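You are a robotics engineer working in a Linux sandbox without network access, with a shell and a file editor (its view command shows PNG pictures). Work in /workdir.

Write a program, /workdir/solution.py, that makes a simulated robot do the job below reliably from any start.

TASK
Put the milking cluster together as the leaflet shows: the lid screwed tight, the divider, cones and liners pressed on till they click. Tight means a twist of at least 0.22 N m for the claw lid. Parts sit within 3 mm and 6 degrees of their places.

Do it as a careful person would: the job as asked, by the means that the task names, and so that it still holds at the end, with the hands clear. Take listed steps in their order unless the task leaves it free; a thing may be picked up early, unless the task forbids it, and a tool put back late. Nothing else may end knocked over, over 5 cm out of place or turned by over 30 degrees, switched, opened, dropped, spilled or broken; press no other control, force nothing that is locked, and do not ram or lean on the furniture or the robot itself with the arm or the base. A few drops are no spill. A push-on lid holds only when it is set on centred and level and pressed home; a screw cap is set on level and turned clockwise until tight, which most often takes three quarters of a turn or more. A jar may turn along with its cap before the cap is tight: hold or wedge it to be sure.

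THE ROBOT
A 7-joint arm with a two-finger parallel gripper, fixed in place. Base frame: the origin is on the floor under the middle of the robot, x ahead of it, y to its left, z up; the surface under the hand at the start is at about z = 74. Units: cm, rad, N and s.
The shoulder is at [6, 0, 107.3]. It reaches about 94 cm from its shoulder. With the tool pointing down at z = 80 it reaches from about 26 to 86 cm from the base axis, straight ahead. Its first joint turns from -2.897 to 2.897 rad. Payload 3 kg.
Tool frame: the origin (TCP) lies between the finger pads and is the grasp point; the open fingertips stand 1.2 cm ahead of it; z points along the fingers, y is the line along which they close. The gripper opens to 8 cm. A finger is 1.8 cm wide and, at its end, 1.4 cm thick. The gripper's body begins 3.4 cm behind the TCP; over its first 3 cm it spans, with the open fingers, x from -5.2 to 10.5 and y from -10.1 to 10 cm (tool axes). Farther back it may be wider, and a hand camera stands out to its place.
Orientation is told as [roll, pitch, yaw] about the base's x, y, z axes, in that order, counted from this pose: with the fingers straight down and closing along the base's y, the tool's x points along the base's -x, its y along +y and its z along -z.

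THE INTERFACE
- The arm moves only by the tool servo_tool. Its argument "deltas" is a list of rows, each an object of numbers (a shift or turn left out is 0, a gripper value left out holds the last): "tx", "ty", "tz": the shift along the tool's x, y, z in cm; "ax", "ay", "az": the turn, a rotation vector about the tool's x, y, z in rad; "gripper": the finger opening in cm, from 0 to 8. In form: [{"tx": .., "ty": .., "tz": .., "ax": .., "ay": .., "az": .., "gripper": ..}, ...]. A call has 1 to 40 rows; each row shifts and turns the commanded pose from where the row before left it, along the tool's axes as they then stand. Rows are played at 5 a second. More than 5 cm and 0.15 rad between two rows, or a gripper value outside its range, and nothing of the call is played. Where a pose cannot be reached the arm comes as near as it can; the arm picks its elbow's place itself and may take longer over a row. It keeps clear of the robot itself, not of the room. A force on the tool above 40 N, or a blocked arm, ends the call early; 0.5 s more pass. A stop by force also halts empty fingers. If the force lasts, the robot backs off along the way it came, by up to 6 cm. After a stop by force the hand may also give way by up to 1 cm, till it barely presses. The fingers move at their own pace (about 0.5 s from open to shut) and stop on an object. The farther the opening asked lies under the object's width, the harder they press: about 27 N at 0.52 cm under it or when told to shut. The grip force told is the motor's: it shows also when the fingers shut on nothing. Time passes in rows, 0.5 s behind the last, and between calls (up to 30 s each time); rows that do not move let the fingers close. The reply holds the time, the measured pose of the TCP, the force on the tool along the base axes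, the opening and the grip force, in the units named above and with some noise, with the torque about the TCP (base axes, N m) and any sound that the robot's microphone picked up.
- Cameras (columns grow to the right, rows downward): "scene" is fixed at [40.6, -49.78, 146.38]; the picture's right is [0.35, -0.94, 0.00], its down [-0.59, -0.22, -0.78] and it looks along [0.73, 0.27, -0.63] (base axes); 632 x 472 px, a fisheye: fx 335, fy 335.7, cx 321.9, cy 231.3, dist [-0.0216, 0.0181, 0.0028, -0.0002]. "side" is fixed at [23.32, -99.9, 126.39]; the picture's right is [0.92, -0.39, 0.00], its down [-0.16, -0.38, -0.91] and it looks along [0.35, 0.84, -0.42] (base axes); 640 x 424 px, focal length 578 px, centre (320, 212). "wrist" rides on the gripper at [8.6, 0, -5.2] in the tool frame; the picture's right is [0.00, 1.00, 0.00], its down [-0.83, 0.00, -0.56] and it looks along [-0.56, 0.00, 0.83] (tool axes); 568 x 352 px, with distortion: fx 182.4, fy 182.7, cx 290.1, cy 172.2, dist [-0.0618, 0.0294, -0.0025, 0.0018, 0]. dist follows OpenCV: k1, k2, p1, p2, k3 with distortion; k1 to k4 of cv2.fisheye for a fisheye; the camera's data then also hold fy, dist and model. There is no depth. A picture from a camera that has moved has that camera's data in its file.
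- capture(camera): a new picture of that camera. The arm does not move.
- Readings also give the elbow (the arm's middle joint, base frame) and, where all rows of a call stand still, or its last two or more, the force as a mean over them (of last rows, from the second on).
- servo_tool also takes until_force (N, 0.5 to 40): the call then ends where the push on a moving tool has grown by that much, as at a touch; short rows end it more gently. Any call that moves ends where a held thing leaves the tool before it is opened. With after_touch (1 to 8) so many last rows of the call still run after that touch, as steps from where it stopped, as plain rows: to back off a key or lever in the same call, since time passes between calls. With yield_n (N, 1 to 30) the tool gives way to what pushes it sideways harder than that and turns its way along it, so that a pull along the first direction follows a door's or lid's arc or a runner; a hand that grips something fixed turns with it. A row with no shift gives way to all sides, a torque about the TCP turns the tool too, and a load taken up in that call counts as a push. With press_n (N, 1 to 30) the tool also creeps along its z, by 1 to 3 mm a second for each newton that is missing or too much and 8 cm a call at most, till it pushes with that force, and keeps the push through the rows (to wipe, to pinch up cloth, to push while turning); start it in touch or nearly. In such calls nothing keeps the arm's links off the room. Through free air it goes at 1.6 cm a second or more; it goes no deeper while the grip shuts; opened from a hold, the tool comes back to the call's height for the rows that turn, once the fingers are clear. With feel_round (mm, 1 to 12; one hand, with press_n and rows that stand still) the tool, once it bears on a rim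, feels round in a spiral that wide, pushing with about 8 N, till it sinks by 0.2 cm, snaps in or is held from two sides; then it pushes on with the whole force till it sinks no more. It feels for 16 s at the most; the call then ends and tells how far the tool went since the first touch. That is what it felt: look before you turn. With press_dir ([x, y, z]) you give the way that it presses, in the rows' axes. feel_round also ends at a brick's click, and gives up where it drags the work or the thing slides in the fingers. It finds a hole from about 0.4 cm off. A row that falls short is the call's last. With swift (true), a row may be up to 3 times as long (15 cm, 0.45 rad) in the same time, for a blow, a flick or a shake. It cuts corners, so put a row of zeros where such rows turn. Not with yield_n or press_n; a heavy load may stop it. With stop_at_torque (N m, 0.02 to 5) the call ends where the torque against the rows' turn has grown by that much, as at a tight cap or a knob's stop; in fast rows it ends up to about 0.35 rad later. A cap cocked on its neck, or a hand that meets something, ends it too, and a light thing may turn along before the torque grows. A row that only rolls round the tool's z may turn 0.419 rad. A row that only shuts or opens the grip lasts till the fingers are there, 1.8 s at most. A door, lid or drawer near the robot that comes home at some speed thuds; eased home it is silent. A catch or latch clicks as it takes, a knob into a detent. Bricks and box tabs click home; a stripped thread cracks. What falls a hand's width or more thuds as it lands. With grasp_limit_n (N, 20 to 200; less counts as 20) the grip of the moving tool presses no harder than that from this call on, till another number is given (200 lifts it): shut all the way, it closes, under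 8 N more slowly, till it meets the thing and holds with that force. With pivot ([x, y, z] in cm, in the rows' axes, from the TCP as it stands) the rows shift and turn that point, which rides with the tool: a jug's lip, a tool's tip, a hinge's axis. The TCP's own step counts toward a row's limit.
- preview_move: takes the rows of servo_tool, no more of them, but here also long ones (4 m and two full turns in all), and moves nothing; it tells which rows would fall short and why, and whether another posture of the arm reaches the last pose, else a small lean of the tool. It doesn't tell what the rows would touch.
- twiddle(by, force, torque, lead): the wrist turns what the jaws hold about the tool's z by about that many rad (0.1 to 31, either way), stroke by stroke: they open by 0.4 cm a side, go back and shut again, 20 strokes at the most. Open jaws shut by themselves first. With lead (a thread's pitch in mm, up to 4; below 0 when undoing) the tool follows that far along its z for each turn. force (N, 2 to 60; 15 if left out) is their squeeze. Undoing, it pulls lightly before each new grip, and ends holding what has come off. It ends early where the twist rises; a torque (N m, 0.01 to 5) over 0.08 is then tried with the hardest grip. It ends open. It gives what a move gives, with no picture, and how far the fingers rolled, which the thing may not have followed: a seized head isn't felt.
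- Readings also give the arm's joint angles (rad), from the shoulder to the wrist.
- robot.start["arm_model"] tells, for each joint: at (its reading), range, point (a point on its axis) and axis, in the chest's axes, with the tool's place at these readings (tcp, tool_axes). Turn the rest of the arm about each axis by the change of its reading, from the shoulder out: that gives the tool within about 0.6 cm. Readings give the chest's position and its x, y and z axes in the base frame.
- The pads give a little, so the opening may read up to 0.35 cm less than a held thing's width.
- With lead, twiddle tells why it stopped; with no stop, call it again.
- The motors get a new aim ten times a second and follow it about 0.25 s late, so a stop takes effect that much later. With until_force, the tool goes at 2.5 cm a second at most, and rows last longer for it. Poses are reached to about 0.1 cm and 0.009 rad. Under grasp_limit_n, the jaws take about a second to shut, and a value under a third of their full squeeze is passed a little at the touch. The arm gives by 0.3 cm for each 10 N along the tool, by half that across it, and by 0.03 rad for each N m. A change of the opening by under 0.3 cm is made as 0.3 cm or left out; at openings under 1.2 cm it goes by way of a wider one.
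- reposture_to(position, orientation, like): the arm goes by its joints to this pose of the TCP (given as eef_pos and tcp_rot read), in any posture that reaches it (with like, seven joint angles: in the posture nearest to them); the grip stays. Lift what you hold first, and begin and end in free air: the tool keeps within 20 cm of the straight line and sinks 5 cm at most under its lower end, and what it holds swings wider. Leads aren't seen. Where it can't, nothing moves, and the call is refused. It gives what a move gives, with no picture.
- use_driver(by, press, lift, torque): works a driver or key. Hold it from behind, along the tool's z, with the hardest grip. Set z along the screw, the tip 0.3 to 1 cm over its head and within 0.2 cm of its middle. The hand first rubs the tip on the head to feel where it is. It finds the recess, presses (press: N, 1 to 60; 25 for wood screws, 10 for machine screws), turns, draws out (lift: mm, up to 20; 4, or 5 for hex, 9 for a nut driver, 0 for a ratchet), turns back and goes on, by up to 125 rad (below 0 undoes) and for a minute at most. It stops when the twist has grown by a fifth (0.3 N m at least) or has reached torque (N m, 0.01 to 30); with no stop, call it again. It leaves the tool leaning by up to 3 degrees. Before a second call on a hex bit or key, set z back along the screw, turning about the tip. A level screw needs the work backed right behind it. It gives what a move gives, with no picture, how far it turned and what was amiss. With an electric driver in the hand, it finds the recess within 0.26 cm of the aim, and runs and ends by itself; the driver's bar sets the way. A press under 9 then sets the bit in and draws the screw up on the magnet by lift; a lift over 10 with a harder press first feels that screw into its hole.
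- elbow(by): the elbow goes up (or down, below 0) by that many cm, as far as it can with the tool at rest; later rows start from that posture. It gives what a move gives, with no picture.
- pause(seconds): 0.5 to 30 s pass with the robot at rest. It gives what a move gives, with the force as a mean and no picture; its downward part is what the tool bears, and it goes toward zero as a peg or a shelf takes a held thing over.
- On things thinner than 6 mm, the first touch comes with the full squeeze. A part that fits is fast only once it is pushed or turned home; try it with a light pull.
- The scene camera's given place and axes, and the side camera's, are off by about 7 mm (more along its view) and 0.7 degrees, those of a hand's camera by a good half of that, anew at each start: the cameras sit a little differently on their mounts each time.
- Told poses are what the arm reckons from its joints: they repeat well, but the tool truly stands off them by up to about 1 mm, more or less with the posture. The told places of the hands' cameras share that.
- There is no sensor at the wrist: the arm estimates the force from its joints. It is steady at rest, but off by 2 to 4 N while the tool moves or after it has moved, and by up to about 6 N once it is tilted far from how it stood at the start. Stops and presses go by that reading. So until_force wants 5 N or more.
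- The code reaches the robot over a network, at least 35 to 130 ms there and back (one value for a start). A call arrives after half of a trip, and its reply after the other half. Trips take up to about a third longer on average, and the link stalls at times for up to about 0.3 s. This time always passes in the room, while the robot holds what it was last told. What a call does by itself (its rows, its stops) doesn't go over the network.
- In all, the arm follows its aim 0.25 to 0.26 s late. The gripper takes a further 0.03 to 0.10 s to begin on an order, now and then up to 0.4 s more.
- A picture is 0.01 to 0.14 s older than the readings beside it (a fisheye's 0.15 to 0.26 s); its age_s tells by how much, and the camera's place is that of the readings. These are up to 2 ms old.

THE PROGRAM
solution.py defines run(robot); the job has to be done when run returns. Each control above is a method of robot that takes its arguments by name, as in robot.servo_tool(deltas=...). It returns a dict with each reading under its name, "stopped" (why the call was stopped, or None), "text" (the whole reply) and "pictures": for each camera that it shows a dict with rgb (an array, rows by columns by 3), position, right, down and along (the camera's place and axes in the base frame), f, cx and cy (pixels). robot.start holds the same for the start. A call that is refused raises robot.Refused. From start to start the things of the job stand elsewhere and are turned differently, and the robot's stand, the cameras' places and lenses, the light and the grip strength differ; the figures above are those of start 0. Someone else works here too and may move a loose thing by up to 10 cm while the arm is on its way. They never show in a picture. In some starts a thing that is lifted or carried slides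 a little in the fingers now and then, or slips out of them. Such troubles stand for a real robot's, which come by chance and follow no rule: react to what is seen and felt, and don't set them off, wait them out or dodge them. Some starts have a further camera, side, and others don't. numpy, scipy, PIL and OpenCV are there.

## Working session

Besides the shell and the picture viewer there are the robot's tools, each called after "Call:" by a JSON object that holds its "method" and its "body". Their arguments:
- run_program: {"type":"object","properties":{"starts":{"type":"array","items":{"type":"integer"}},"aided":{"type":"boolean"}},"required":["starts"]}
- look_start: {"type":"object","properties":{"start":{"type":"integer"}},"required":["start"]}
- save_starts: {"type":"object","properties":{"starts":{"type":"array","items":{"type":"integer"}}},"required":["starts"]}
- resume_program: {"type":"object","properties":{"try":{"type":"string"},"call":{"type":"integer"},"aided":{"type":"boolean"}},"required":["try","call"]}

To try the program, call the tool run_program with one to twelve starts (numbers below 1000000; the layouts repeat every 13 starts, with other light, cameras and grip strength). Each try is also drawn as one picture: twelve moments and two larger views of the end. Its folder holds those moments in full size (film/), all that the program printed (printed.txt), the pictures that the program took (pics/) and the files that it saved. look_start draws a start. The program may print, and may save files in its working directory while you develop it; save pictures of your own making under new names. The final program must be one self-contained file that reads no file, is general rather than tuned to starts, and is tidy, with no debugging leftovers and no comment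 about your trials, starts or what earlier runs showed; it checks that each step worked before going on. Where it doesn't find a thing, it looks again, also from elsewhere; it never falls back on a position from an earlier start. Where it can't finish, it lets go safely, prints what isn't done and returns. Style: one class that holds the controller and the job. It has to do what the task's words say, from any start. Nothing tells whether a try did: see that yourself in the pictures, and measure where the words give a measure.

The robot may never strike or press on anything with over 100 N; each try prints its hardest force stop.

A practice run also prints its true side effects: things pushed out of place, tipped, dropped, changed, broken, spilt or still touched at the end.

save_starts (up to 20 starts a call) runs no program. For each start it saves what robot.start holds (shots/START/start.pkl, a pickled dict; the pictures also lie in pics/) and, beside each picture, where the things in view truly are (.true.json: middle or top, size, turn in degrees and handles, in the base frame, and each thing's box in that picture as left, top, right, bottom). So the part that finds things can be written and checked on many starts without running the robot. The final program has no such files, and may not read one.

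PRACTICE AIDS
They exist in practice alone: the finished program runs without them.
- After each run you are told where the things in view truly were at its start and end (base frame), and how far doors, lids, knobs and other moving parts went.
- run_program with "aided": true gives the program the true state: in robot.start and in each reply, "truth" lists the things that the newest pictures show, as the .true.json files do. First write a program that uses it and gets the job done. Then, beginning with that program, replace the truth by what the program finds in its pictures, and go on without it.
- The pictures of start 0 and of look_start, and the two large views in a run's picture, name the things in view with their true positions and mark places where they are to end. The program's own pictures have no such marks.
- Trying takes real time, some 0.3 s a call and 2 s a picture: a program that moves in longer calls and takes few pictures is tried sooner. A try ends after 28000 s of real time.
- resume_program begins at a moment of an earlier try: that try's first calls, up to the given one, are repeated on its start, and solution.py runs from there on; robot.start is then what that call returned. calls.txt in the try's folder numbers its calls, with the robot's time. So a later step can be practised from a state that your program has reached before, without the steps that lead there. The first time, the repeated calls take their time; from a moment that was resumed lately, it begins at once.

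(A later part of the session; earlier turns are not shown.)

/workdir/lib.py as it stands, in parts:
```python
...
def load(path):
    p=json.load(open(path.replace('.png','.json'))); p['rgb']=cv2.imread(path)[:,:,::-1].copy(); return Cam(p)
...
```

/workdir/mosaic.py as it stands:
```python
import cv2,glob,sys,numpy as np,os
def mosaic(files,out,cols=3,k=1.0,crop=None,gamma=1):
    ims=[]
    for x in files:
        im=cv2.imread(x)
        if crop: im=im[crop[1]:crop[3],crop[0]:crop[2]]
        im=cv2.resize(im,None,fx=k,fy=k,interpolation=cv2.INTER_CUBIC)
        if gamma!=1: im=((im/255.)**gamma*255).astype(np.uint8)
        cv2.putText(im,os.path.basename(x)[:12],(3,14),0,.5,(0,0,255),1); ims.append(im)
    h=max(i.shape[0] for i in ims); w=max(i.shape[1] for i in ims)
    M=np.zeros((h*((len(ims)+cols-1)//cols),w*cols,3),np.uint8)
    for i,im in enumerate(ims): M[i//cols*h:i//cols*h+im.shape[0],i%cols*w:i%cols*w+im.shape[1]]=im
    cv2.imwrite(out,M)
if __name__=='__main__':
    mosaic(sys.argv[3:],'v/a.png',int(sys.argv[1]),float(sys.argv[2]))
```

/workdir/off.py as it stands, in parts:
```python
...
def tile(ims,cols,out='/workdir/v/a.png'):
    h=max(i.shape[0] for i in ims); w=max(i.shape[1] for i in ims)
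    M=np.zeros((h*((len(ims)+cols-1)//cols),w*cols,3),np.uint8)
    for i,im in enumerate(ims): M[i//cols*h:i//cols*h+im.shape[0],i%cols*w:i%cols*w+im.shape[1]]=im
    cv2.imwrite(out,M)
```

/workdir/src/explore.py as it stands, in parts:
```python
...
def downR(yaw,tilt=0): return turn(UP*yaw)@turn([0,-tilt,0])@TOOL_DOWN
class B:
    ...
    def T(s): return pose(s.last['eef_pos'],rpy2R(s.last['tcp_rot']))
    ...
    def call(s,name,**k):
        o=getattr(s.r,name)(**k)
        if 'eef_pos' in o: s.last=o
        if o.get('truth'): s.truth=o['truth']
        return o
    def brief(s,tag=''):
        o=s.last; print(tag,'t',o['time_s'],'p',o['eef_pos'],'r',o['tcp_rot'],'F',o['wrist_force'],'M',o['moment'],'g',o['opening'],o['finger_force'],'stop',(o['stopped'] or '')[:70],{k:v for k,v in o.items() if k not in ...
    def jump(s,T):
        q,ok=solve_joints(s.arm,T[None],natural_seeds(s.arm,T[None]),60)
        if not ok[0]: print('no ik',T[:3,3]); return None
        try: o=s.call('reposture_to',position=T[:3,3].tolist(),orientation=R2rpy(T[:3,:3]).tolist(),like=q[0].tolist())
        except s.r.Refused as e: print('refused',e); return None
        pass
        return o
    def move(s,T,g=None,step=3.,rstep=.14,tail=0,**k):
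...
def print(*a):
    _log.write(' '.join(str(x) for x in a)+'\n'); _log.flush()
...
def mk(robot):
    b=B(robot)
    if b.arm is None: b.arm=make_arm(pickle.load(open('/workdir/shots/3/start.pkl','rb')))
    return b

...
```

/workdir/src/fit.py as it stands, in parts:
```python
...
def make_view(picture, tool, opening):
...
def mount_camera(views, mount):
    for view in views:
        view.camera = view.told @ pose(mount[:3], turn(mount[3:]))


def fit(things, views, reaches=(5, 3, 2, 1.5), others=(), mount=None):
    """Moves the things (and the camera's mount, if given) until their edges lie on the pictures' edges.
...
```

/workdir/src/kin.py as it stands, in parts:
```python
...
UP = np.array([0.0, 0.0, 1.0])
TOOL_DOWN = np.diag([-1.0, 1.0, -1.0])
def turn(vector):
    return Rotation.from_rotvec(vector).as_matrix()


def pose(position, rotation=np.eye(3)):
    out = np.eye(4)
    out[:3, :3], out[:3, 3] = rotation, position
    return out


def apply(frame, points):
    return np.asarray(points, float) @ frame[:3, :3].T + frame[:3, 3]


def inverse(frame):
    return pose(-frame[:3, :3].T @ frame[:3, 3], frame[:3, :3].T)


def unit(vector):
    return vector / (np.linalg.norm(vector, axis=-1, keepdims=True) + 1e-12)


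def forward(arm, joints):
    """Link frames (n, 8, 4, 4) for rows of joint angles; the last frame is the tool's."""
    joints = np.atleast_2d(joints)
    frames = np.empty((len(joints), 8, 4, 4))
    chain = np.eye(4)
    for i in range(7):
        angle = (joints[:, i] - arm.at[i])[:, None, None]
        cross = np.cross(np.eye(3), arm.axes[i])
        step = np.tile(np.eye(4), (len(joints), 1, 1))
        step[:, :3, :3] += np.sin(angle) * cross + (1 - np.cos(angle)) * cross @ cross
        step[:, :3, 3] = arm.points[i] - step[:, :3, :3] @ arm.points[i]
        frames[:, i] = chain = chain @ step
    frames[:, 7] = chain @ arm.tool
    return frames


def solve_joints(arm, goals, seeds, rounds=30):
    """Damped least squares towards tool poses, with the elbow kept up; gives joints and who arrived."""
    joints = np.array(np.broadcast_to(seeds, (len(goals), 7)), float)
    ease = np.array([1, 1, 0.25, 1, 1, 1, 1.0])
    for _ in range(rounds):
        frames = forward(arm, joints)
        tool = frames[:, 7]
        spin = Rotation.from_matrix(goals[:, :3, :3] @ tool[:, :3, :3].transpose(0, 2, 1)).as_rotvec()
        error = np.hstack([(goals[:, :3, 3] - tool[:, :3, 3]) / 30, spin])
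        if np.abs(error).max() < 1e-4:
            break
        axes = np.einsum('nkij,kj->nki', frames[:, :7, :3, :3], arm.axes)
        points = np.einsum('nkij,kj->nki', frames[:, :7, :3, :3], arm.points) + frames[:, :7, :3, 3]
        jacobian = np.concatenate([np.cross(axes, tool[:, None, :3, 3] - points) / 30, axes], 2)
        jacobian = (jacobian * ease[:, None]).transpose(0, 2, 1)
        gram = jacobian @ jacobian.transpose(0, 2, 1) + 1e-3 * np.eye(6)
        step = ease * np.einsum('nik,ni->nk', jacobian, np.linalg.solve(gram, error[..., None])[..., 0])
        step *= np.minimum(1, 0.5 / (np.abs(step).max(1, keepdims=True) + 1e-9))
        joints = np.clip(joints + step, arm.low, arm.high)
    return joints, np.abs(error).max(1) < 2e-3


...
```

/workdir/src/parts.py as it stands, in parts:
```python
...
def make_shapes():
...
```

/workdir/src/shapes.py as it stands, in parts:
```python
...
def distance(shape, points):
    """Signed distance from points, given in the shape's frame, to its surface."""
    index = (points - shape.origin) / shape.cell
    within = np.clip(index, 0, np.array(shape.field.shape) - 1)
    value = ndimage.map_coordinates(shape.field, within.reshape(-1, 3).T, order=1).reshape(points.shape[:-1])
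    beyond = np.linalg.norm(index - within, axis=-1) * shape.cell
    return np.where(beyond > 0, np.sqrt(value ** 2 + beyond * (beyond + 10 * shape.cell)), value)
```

```bash
cd /workdir && cat > e.py <<'EOF'
def run(robot):
    b=mk(robot); T=pose([62,5,95],downR(0)); b.jump(T); b.brief('jump'); b.call('pause',seconds=.5); b.brief('pause')
    def row(tag,rows,**k):
        p=b.p; b.call('servo_tool',deltas=rows,**k); print(tag,(b.p-p).round(2),b.p,b.last['tcp_rot'],b.last['wrist_force'],b.last['time_s'])
    for i in range(3): row('still',[{'tz':0.}])
    for i in range(5): row('down.3',[{'tz':.3},{'tz':0.}])
    for i in range(4): row('x.05',[{'tx':.05},{'tz':0.}])
    for i in range(4): row('y.1',[{'ty':.1},{'tz':0.}])
    for i in range(4): row('y-.03',[{'ty':-.03},{'tz':0.}])
    for i in range(3): row('down2',[{'tz':.5}]*4+[{'tz':0.}],until_force=8)
    for i in range(6):
        b.move(T,tail=1); print('corr',b.p-T[:3,3],b.last['tcp_rot'])
    for i in range(4):
        b.jump(T); print('jump',b.p-T[:3,3],b.last['tcp_rot'],b.last['time_s']); b.call('pause',seconds=.5); print('   ',b.p-T[:3,3],b.last['tcp_rot'])
    print(b.last['text'])
EOF
cat src/kin.py src/explore.py e.py > solution.py
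```

```text
(no output)
```

Call:
{"method": "run_program", "body": {"starts": [3], "aided": true}}

```text
start 3: the program ran to its end; ended at 41 s after 39 calls; force stops 0; side effects: none; picture: runs/020_start3/film.png
truly, at the start (base frame, cm): valve ball middle [53.3, 46.2, 75.0], turned -71.0 degrees; claw seal middle [77.7, 39.3, 75.8], turned -92.0 degrees; teat cup shell middle [75.5, -49.7, 79.9], turned 105.0 degrees; teat cup shell middle [54.3, -11.0, 79.9], turned 165.0 degrees; teat cup shell middle [54.3, -26.1, 79.9], turned 85.0 degrees; teat cup shell middle [62.6, -44.2, 79.9], turned -3.0 degrees; claw lid middle [79.1, 20.1, 76.8], turned 15.0 degrees; air divider middle [81.4, 4.2, 75.1], turned 51.0 degrees; amber sight cone middle [60.5, 25.0, 76.1], turned -52.0 degrees; teat cup liner middle [64.7, 23.7, 76.1], turned 153.0 degrees; amber sight cone middle [54.9, 53.5, 76.1], turned 117.0 degrees; teat cup liner middle [79.4, -8.7, 76.1], turned -153.0 degrees; amber sight cone middle [80.4, 11.4, 76.1], turned 79.0 degrees; teat cup liner middle [70.2, -24.6, 76.3], turned -19.0 degrees; amber sight cone middle [67.3, 34.5, 76.1], turned -91.0 degrees; teat cup liner middle [66.8, -34.9, 76.1], turned -169.0 degrees
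truly, at the end (base frame, cm): valve ball middle [53.3, 46.2, 75.0], turned -71.0 degrees; claw seal middle [77.7, 39.3, 75.8], turned -92.0 degrees; teat cup shell middle [75.5, -49.7, 79.9], turned 105.0 degrees; teat cup shell middle [54.3, -11.0, 79.9], turned 165.0 degrees; teat cup shell middle [54.3, -26.1, 79.9], turned 85.0 degrees; teat cup shell middle [62.6, -44.2, 79.9], turned -3.0 degrees; claw lid middle [79.1, 20.1, 76.8], turned 15.0 degrees; air divider middle [81.4, 4.2, 75.1], turned 51.0 degrees; amber sight cone middle [60.5, 25.0, 76.1], turned -52.0 degrees; teat cup liner middle [64.7, 23.7, 76.1], turned 153.0 degrees; amber sight cone middle [54.9, 53.5, 76.1], turned 117.0 degrees; teat cup liner middle [79.4, -8.7, 76.1], turned -153.0 degrees; amber sight cone middle [80.4, 11.4, 76.1], turned 79.0 degrees; teat cup liner middle [70.2, -24.6, 76.3], turned -19.0 degrees; amber sight cone middle [67.3, 34.5, 76.1], turned -91.0 degrees; teat cup liner middle [66.8, -34.9, 76.1], turned -169.0 degrees
```

```bash
cd /workdir && cut -c1-170 runs/020*/log.txt
```

```text
jump t 2.8 p [61.96, 4.96, 95.02] r [-0.004, -0.002, 0.002] F [1.2, 0.6, 1.9] M [0.2, 0.11, -0.12] g 8.0 0.2 stop  {}
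pause t 3.9 p [61.96, 4.94, 95.03] r [-0.004, -0.003, 0.002] F [1.5, 0.9, 1.9] M [0.19, 0.11, -0.15] g 8.0 0.1 stop  {'mean force': [1.5, 0.87, 1.97]}
still [ 0.08  0.04 -0.02] [62.04  4.98 95.01] [-0.004, -0.003, 0.002] [1.0, 0.8, 1.4] 5.4
still [-0.01  0.    0.  ] [62.03  4.98 95.01] [-0.004, -0.003, 0.002] [0.8, 0.8, 1.4] 6.1
still [0. 0. 0.] [62.03  4.98 95.01] [-0.004, -0.003, 0.002] [0.8, 0.8, 1.4] 6.9
down.3 [ 0.02 -0.01 -0.28] [62.05  4.97 94.73] [-0.004, -0.003, 0.002] [0.5, 0.0, 1.5] 7.8
down.3 [-0.02  0.02 -0.35] [62.03  4.99 94.38] [-0.004, -0.003, 0.002] [-0.2, 0.1, 2.0] 8.8
down.3 [-0.01  0.   -0.28] [62.02  4.99 94.1 ] [-0.004, -0.003, 0.002] [0.2, -0.1, 1.7] 9.8
down.3 [ 0.01  0.01 -0.29] [62.03  5.   93.81] [-0.004, -0.003, 0.002] [0.1, 0.3, 1.8] 10.7
down.3 [ 0.   -0.01 -0.32] [62.03  4.99 93.49] [-0.004, -0.003, 0.002] [0.1, -0.3, 1.9] 11.7
x.05 [0.   0.   0.01] [62.03  4.99 93.5 ] [-0.004, -0.003, 0.002] [0.1, -0.4, 1.9] 12.6
x.05 [-0.13  0.02  0.02] [61.9   5.01 93.52] [-0.004, -0.003, 0.002] [0.3, 0.0, 1.6] 13.6
x.05 [ 0.    0.   -0.01] [61.9   5.01 93.51] [-0.004, -0.003, 0.002] [0.3, 0.1, 1.6] 14.5
x.05 [-0.11 -0.06  0.01] [61.79  4.95 93.52] [-0.004, -0.003, 0.002] [0.5, 0.2, 1.7] 15.5
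y.1 [ 0.04  0.13 -0.03] [61.83  5.08 93.49] [-0.004, -0.003, 0.002] [0.5, -0.3, 1.7] 16.5
y.1 [-0.06  0.08  0.05] [61.77  5.16 93.54] [-0.004, -0.003, 0.002] [1.0, -0.4, 1.6] 17.4
y.1 [ 0.03  0.15 -0.02] [61.8   5.31 93.52] [-0.004, -0.003, 0.002] [0.6, -0.4, 1.9] 18.4
y.1 [ 0.05  0.14 -0.02] [61.85  5.45 93.5 ] [-0.004, -0.003, 0.002] [0.5, -0.4, 1.4] 19.3
y-.03 [0.   0.   0.01] [61.85  5.45 93.51] [-0.004, -0.003, 0.002] [0.5, -0.3, 1.5] 20.3
y-.03 [-0.05 -0.13  0.01] [61.8   5.32 93.52] [-0.004, -0.003, 0.002] [0.3, 0.5, 1.5] 21.2
y-.03 [ 0.    0.   -0.01] [61.8   5.32 93.51] [-0.004, -0.003, 0.002] [0.3, 0.5, 1.5] 22.2
y-.03 [0.   0.   0.01] [61.8   5.32 93.52] [-0.004, -0.003, 0.002] [0.3, 0.5, 1.5] 23.1
down2 [ 0.04  0.01 -2.  ] [61.84  5.33 91.52] [-0.004, -0.003, 0.002] [0.8, -0.7, 0.8] 24.7
down2 [-0.03 -0.01 -1.99] [61.81  5.32 89.53] [-0.004, -0.003, 0.002] [-0.2, -0.1, 1.2] 26.2
down2 [-0.03 -0.04 -2.07] [61.78  5.28 87.46] [-0.004, -0.003, 0.002] [-0.5, 1.1, 1.2] 27.8
corr [ 0.02 -0.02  0.05] [0.003, 0.002, 0.002]
corr [0.03 0.   0.04] [0.004, 0.002, -0.007]
corr [ 0.01 -0.02 -0.04] [-0.004, -0.004, 0.002]
corr [ 0.01  0.   -0.02] [0.003, 0.001, 0.001]
corr [ 0.01 -0.01 -0.02] [0.003, 0.001, 0.001]
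corr [0.01 0.02 0.05] [-0.004, -0.004, 0.002]
jump [0.01 0.02 0.05] [-0.004, -0.004, 0.002] 34.7
    [0.01 0.02 0.05] [-0.004, -0.004, 0.002]
jump [0.01 0.02 0.05] [-0.004, -0.004, 0.002] 36.5
    [0.01 0.02 0.05] [-0.004, -0.004, 0.002]
jump [0.01 0.02 0.05] [-0.004, -0.004, 0.002] 38.3
    [0.01 0.02 0.05] [-0.004, -0.004, 0.002]
jump [0.01 0.02 0.05] [-0.004, -0.004, 0.002] 40.2
    [0.01 0.02 0.05] [-0.004, -0.004, 0.002]
time_s: 41.2
eef_pos: [62.01, 5.02, 95.05]
tcp_rot: [-0.004, -0.004, 0.002]
wrist_force: [-0.7, -0.4, 0.3]
mean force: [-0.74, -0.44, 0.23]
moment: [0.24, 0.01, 0.06]
opening: 8.0
finger_force: 0.1
joint angles: [0.099, 0.194, -0.009, 2.152, -0.003, 0.792, 0.091]
elbow: [20.1, 1.27, 136.7]
chest position: [0.01, 0.02, 107.29]
chest axes: [[1.0, 0.0, 0.0], [0.0, 1.0, 0.0], [0.0, 0.0, 1.0]]
```

```bash
cd /workdir
python - <<'EOF'
import re
s=open('src/kin.py').read()
a=s.index('def solve_joints'); 
s=s[:a]+'''def solve_joints(arm, goals, seeds=None, rounds=40):
    """Damped least squares towards tool poses, with the elbow kept up; gives joints and who arrived."""
    joints = np.array(np.broadcast_to(natural_joints(arm, goals) if seeds is None else seeds, (len(goals), 7)))
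    ease = np.array([1, 1, 0.25, 1, 1, 1, 1.0])
    middle = (arm.low[6] + arm.high[6]) / 2
    for count in range(rounds):
        frames = forward(arm, joints)
        tool = frames[:, 7]
        spin = Rotation.from_matrix(goals[:, :3, :3] @ tool[:, :3, :3].transpose(0, 2, 1)).as_rotvec()
        error = np.hstack([(goals[:, :3, 3] - tool[:, :3, 3]) / 30, spin])
        if np.abs(error).max() < 1e-4:
            break
        axes = np.einsum('nkij,kj->nki', frames[:, :7, :3, :3], arm.axes)
        points = np.einsum('nkij,kj->nki', frames[:, :7, :3, :3], arm.points) + frames[:, :7, :3, 3]
        jacobian = np.concatenate([np.cross(axes, tool[:, None, :3, 3] - points) / 30, axes], 2)
        jacobian = (jacobian * ease[:, None]).transpose(0, 2, 1)
        gram = jacobian @ jacobian.transpose(0, 2, 1) + 1e-3 * np.eye(6)
        step = ease * np.einsum('nik,ni->nk', jacobian, np.linalg.solve(gram, error[..., None])[..., 0])
        joints += step * np.minimum(1, 0.5 / (np.abs(step).max(1, keepdims=True) + 1e-9))
        roll = wrapped(joints[:, 6] - middle) + middle
        joints = np.clip(joints, arm.low, arm.high)
        if seeds is None and count < rounds / 2:
            joints[:, 6] = roll
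    return joints, (np.abs(error).max(1) < 2e-3) & (np.abs(joints[:, 6] - middle) <= arm.high[6] - middle + 1e-6)


def make_arm(start):
    model, chest = start['arm_model'], np.array(start['chest position'])
    limits = np.array(model['range'])
    low, high = limits[:, 0] + 0.15, limits[:, 1] - 0.15
    low[3] = 0.56
    tool = Rotation.from_matrix(np.array(model['tool_axes']).T).as_matrix()
    return Record(at=np.array(model['at']), axes=unit(np.array(model['axis'])), low=low, high=high,
                  points=np.array(model['point']) + chest, tool=pose(np.array(model['tcp']) + chest, tool))


def natural_joints(arm, goals):
    """Elbow-up first guesses for tool poses."""
    wrist = goals[:, :3, 3] - 20 * goals[:, :3, 2] - arm.points[0]
    bearing = np.arctan2(wrist[:, 1], wrist[:, 0])
    yaw = np.arctan2(goals[:, 1, 1] - goals[:, 0, 0], goals[:, 0, 1] + goals[:, 1, 0]) - np.pi / 2
    joints = np.tile([0, 0.6, 0, 1.8, 0, 0.8, 0], (len(goals), 1))
    joints[:, 0], joints[:, 6] = bearing, bearing - yaw
    return joints
'''
s=s.replace('''def forward(arm''','''def wrapped(angle, period=2 * np.pi):
    return (angle + period / 2) % period - period / 2


def forward(arm''')
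open('src/kin.py','w').write(s)
EOF
cat > c1.py <<'EOF'
exec(open('off.py').read())
arm=make_arm(pickle.load(open('shots/3/start.pkl','rb')))
rng=np.random.default_rng(0)
q=np.c_[rng.uniform(-1,1,20000),rng.uniform(-.2,1.5,20000),rng.normal(0,.15,20000),rng.uniform(.6,2.6,20000),rng.uniform(-2,2,20000),rng.uniform(0,2.6,20000),rng.uniform(arm.low[6],arm.high[6],20000)]
G=forward(arm,q)[:,7]; k=(G[:,2,3]>75)&(G[:,2,3]<110)&(G[:,2,2]<-.15)&(G[:,0,3]>40); G=G[k]; q=q[k]
t=time.time(); j,ok=solve_joints(arm,G); print(len(G),ok.mean(),time.time()-t)
tilt=np.degrees(np.arccos(-G[:,2,2]))
for a in range(0,80,15): m=(tilt>=a)&(tilt<a+15); print(a,m.sum(),ok[m].mean())
print(q[~ok][:12],j[~ok][:12])
EOF
python c1.py
```

```text
3709 0.992720409813966 0.944990873336792
0 198 0.98989898989899
15 586 0.9914675767918089
30 876 0.9931506849315068
45 982 0.9877800407331976
60 796 0.9974874371859297
75 271 1.0
[[ 0.39  0.59 -0.33  1.96  0.77  1.2   1.86]
 [ 0.26  0.21  0.23  2.5   1.88  0.06  0.72]
 [ 0.01  0.54  0.08  1.42 -0.31  0.97 -3.49]
 [-0.16  1.16 -0.21  1.16  0.95  0.64  1.81]
 [-0.01  0.47 -0.12  1.71 -0.37  0.98  1.92]
 [ 0.94  1.38  0.55  0.61  0.27  0.3   0.16]
 [-0.6   0.36  0.24  2.05  0.11  1.68 -3.49]
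 [ 0.56  0.67 -0.24  2.1   0.22  0.29  1.85]
 [-0.74  1.45  0.49  0.64  1.98  0.04 -1.63]
 [-0.4   1.04 -0.31  1.24  0.75  1.87  1.85]
 [-0.27  1.04 -0.18  1.32  0.75  1.86  1.86]
 [ 0.6   0.55  0.51  1.51 -0.64  1.93 -3.49]] [[ 0.07  0.56  0.02  1.98  0.59  1.1   1.93]
 [-0.31  0.27  0.45  2.74 -0.55 -0.27 -3.5 ]
 [ 0.08  0.53 -0.01  1.42 -0.25  0.96 -3.5 ]
 [-0.34  1.14  0.06  1.19  0.62  0.54  1.93]
 [-0.08  0.47 -0.04  1.71 -0.41  1.    1.93]
 [ 1.09  1.37  0.13  0.56  0.83  0.39  0.  ]
 [-0.4   0.35  0.02  2.05  0.15  1.68 -3.5 ]
 [ 0.46  0.66 -0.16  2.1   0.06  0.29  1.93]
 [-0.92  1.58  0.57  0.78 -0.77 -0.27  0.91]
 [-0.62  1.01  0.02  1.26  0.53  1.76  1.93]
 [-0.43  1.03  0.04  1.34  0.6   1.79  1.93]
 [ 0.99  0.49  0.01  1.53 -0.47  1.84 -3.5 ]]
```

```bash
cd /workdir && cat > src/hand.py <<'EOF'


# ---------------------------------------------------------------- the hand

CAMERA = np.array([8.6, 0, -5.2])
CAMERA_LEAN = 0.596


def leaning(yaw, lean=0.0):
    """The tool pointing down, turned by yaw and leaning by lean away from its camera."""
    return turn(UP * yaw) @ turn((0, -lean, 0)) @ TOOL_DOWN


def viewpoint(point, azimuth, tilt, away):
    """The tool pose from which the camera looks at a point, tilted from straight down towards the azimuth."""
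    along = np.array([np.sin(tilt) * np.cos(azimuth), np.sin(tilt) * np.sin(azimuth), -np.cos(tilt)])
    rotation = leaning(azimuth, tilt - CAMERA_LEAN)
    return pose(point - away * along - rotation @ CAMERA, rotation)


def hand_balls(opening):
    """Balls (x, y, z, radius) in the tool frame that cover fingers, body, camera and wrist."""
    balls = [(0, y, z, 2.5) for y in np.linspace(-7.9, 7.9, 7) for z in (-5.5, -7.6)]
    balls += [(8.7, 0, -5.5, 2.5), (6.2, 0, -6.8, 1.4), (4, 0, -8, 1.4), (0, 7, -13, 2.8)]
    balls += [(0, 0, z, 5) for z in range(-12, -30, -4)]
    gap = opening / 2
    for side in (-1, 1):
        balls += [(0, side * 9, -4.6, 1.6), (-4, side, -5.4, 1.8), (-4, side, -7.2, 1.8),
                  (0, side * (gap + 1.1), -1.6, 1), (0, side * (gap + 1.5), -2.8, 1.3)]
        balls += [(x, side * (gap + y), 0.9, 0.3) for x in (-0.6, 0.6) for y in (0.3, 1.1)]
        balls += [(x, side * (gap + 0.7), z, 0.7) for x in (-0.25, 0.25) for z in (0.4, -0.6)]
    return np.array(balls)


def forearm_balls(arm, frames):
    """Centres (n, 4, 3) of balls of 6.5 cm radius along the forearm."""
    elbow, wrist = (frames[:, k, :3, :3] @ arm.points[k] + frames[:, k, :3, 3] for k in (3, 5))
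    return elbow[:, None] + np.linspace(0.4, 1, 4)[:, None] * (wrist - elbow)[:, None]


def carried(frames, points):
    """Points, fixed in each of many frames, as an (n, m, 3) array."""
    return points @ frames[:, :3, :3].transpose(0, 2, 1) + frames[:, None, :3, 3]


def gaps(points, things, limit=10):
    """Distance from each point to the nearest of the things, up to a limit."""
    nearest = np.full(points.shape[:-1], float(limit))
    for thing in things:
        local = apply(inverse(thing.pose), points)
        near = ((local > thing.shape.low - limit) & (local < thing.shape.high + limit)).all(-1)
        nearest[near] = np.minimum(nearest[near], distance(thing.shape, local[near]))
    return nearest
EOF
cat > src/job.py <<'EOF'


class ClusterAssembly:
    """Drives the arm and puts the milking cluster together."""

    def __init__(self, robot):
        self.robot = robot
        self.arm = make_arm(robot.start)
        self.shapes = make_shapes()
        self.things, self.views = [], []
        self.held = self.in_hand = None
        self.table, self.table_colour = 74.0, None
        self.mount = np.zeros(6)
        self.note(robot.start)

    # ------------------------------------------------------------ moving

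    def note(self, reply):
        self.reply, self.joints, self.opening = reply, np.array(reply['joint angles']), reply['opening']
        self.tool = pose(reply['eef_pos'], Rotation.from_euler('xyz', reply['tcp_rot']).as_matrix() @ TOOL_DOWN)
        if self.held:
            self.held.pose = self.tool @ self.in_hand
        return reply

    def command(self, name, **arguments):
        return self.note(getattr(self.robot, name)(**arguments))

    def slide(self, goal, step=2.0, **options):
        """Moves the tool along a straight line; gives why it was stopped, if it was."""
        start = self.tool
        shift = goal[:3, 3] - start[:3, 3]
        spin = Rotation.from_matrix(start[:3, :3].T @ goal[:3, :3]).as_rotvec()
        count = int(min(39, max(np.linalg.norm(shift) / step, np.linalg.norm(spin) / 0.1) + 1))
        rows = [dict(zip(('tx', 'ty', 'tz', 'ax', 'ay', 'az'),
                         (np.r_[shift @ start[:3, :3] @ turn(spin * k / count), spin] / count).tolist()))
                for k in range(count)]
        return self.command('servo_tool', deltas=rows + [{'tz': 0.0}], **options)['stopped']

    def grip(self, opening):
        self.command('servo_tool', deltas=[{'gripper': float(opening)}, {'tz': 0.0}])

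    def obstacles(self, *without):
        return [thing for thing in self.things if all(thing is not other for other in (self.held, *without))]

    def balls(self, opening=None):
        """The balls that cover the hand and what it holds."""
        balls = hand_balls(self.opening if opening is None else opening)
        if self.held:
            points = apply(self.in_hand, self.held.shape.points[::max(1, len(self.held.shape.points) // 70)])
            balls = np.vstack([balls, np.c_[points, np.full(len(points), 0.3)]])
        return balls

    def room(self, centres, radii, things):
        """For each row of balls: the least gap to the things, and to the table."""
        return (gaps(centres, things) - radii).min(-1), (centres[..., 2] - radii).min(-1) - self.table

    def route(self, goal):
        """Corners of a way through joint space that arches over everything on the table."""
        balls, best = self.balls(), (-np.inf, None)
        for lift, inset in [(0, 0.5)] + [(lift, inset) for lift in (0.08, 0.16, 0.25, 0.35, 0.5) for inset in (0.25, 0)]:
            corners = self.joints + np.array([0, inset, 1 - inset, 1])[:, None] * (goal - self.joints)
            corners[1:3, 1] -= lift
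            frames = forward(self.arm, np.vstack([np.linspace(a, b, 16) for a, b in zip(corners, corners[1:])]))
            centres = np.hstack([carried(frames[:, 7], balls[:, :3]), forearm_balls(self.arm, frames)])
            free, height = self.room(centres, np.r_[balls[:, 3], [6.5] * 4], self.obstacles())
            out, home = (np.linalg.norm(centres - centres[end], axis=-1).max(1) for end in (0, -1))
            spare = min((value - np.minimum(wanted, np.minimum(value[0] + slope * out, value[-1] + slope * home))).min()
                        for value, wanted, slope in ((free, 3, 0.15), (height, 13, 0.25)))
            if spare > best[0] and free.min() > min(0.5, free[0] - 0.2, free[-1] - 0.2):
                best = (spare, corners[1:] if lift else corners[-1:])
            if best[0] > -0.4:
                break
        if best[1] is None:
            raise RuntimeError('there is no free way')
        return best[1]

    def hop(self, joints, tool=None):
        tool = forward(self.arm, joints)[0, 7] if tool is None else tool
        angles = Rotation.from_matrix(tool[:3, :3] @ TOOL_DOWN).as_euler('xyz')
        stopped = self.command('reposture_to', position=tool[:3, 3].tolist(), orientation=angles.tolist(),
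                               like=joints.tolist())['stopped']
        if stopped:
            raise RuntimeError(stopped)

    def travel(self, tool, joints):
        """Goes to a tool pose through free air, in hops short enough to follow the planned way."""
        way = [self.joints]
        for corner in self.route(joints):
            way += list(np.linspace(way[-1], corner, int(np.abs(corner - way[-1]).max() / 0.8) + 2)[1:])
        for step in way[1:-1]:
            self.hop(step)
        self.hop(joints, tool)

    def reachable(self, tools, balls, things, least):
        """Indices of the tool poses that the arm reaches with that much room; with joints and room for each."""
        free = np.minimum(*self.room(carried(tools, balls[:, :3]), balls[:, 3], things))
        index = np.flatnonzero((free >= least) & (np.linalg.norm(tools[:, :3, 3] - self.arm.points[0], axis=1) < 95))
        if not len(index):
            return index, np.zeros((0, 7)), free[index]
        joints, arrived = solve_joints(self.arm, tools[index])
        arrived &= np.minimum(*self.room(forearm_balls(self.arm, forward(self.arm, joints)), 6.5, things)) > 0.5
        return index[arrived], joints[arrived], free[index[arrived]]

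    # ------------------------------------------------------------ looking

    def picture(self):
        self.command('pause', seconds=0.5)
        view = make_view(self.robot.capture(camera='wrist')['pictures']['wrist'], self.tool, self.opening)
        mount_camera([view], self.mount)
        return view

    def look_from(self, tools):
        """Pictures from those of the tool poses that can be reached."""
        index, joints, _ = self.reachable(np.array(tools), self.balls(), self.obstacles(), 2)
        views = []
        for k, posture in zip(index, joints):
            self.travel(tools[k], posture)
            views.append(self.picture())
        return views

    def sweep(self, offset=0.0):
        """Pictures of the whole table: outwards from two arcs, and straight down from a far one."""
        tools = []
        for reach, bearings, yaw, lean in ((47, (-48, -24, 0, 24, 48), 0, 0), (68, (36, 12, -12, -36), 0, 0),
                                           (77, (-44, -22, 0, 22, 44), np.pi, -0.42)):
            for bearing in np.radians(bearings) * (1 if self.views or self.tool[1, 3] < 0 else -1) + offset:
                place = self.arm.points[0] * (1, 1, 0) + turn(UP * bearing) @ (reach, 0, self.table + 28)
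                tools.append(pose(place, leaning(bearing + yaw, lean)))
        return self.look_from(tools)
EOF
cat > src/dev.py <<'EOF'

import pickle, time
_log=open('log.txt','a')
def print(*a):
    _log.write(' '.join(str(x) for x in a)+'\n'); _log.flush()
np.set_printoptions(precision=2,suppress=True,linewidth=200)
EOF
cat > e.py <<'EOF'
def run(robot):
    j=ClusterAssembly(robot); j.sweep(); print(j.reply['time_s'])
    c=np.array([67,0,77.])
    j.look_from([viewpoint(c,a,t,26) for a,t in ((3.1,.3),(1.6,.9),(0,.9),(-1.5,.9))]); print(j.reply['time_s'])
EOF
cat > build.sh <<'EOF'
#!/bin/sh
cd /workdir; cat src/kin.py src/shapes.py src/fit.py src/parts.py src/search.py src/hand.py src/job.py "$@" > solution.py
EOF
chmod +x build.sh; ./build.sh src/dev.py e.py; python -c "import solution"; rm -f log.txt
```

```text
(no output)
```

Call:
{"method": "run_program", "body": {"starts": [12], "aided": true}}

```text
start 12: the program ran to its end; ended at 67 s after 58 calls; force stops 0; side effects: none; picture: runs/021_start12/film.png
truly, at the start (base frame, cm): valve ball middle [58.4, 29.5, 75.0], turned 113.0 degrees; claw seal middle [68.2, 44.6, 75.8], turned -76.0 degrees; teat cup shell middle [51.2, -2.7, 79.9], turned -147.0 degrees; teat cup shell middle [45.2, -11.5, 79.9], turned 175.0 degrees; teat cup shell middle [64.0, -45.1, 79.9], turned -127.0 degrees; teat cup shell middle [67.1, -22.1, 79.9], turned -58.0 degrees; claw lid middle [61.4, 19.5, 76.0], turned 171.0 degrees; air divider middle [65.0, 10.2, 75.6], turned 132.0 degrees; amber sight cone middle [46.1, 41.7, 76.1], turned 72.0 degrees; teat cup liner middle [67.9, -32.5, 76.1], turned 50.0 degrees; amber sight cone middle [50.6, 16.4, 76.1], turned -85.0 degrees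; teat cup liner middle [71.1, 0.8, 79.3], turned -158.0 degrees; amber sight cone middle [85.2, 30.4, 76.1], turned 28.0 degrees; teat cup liner middle [86.1, -35.2, 76.3], turned 150.0 degrees; amber sight cone middle [75.5, 17.0, 76.1], turned 117.0 degrees; teat cup liner middle [82.1, -48.8, 76.1], turned 16.0 degrees
truly, at the end (base frame, cm): valve ball middle [58.4, 29.5, 75.0], turned 113.0 degrees; claw seal middle [68.2, 44.6, 75.8], turned -76.0 degrees; teat cup shell middle [51.2, -2.7, 79.9], turned -147.0 degrees; teat cup shell middle [45.2, -11.5, 79.9], turned 175.0 degrees; teat cup shell middle [64.0, -45.1, 79.9], turned -127.0 degrees; teat cup shell middle [67.1, -22.1, 79.9], turned -58.0 degrees; claw lid middle [61.4, 19.5, 76.0], turned 171.0 degrees; air divider middle [65.0, 10.2, 75.6], turned 132.0 degrees; amber sight cone middle [46.1, 41.7, 76.1], turned 72.0 degrees; teat cup liner middle [67.9, -32.5, 76.1], turned 50.0 degrees; amber sight cone middle [50.6, 16.4, 76.1], turned -85.0 degrees; teat cup liner middle [71.1, 0.8, 79.3], turned -158.0 degrees; amber sight cone middle [85.2, 30.4, 76.1], turned 28.0 degrees; teat cup liner middle [86.1, -35.2, 76.3], turned 150.0 degrees; amber sight cone middle [75.5, 17.0, 76.1], turned 117.0 degrees; teat cup liner middle [82.1, -48.8, 76.1], turned 16.0 degrees
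```

```bash
cd /workdir && cat runs/021*/log.txt runs/021*/printed.txt; python -c "
from mosaic import *
f=sorted(glob.glob('runs/021_start12/pics/*wrist.png'))[1:]
mosaic(f,'v/a.png',4,.75)"
```

```text
51.2
66.8
```

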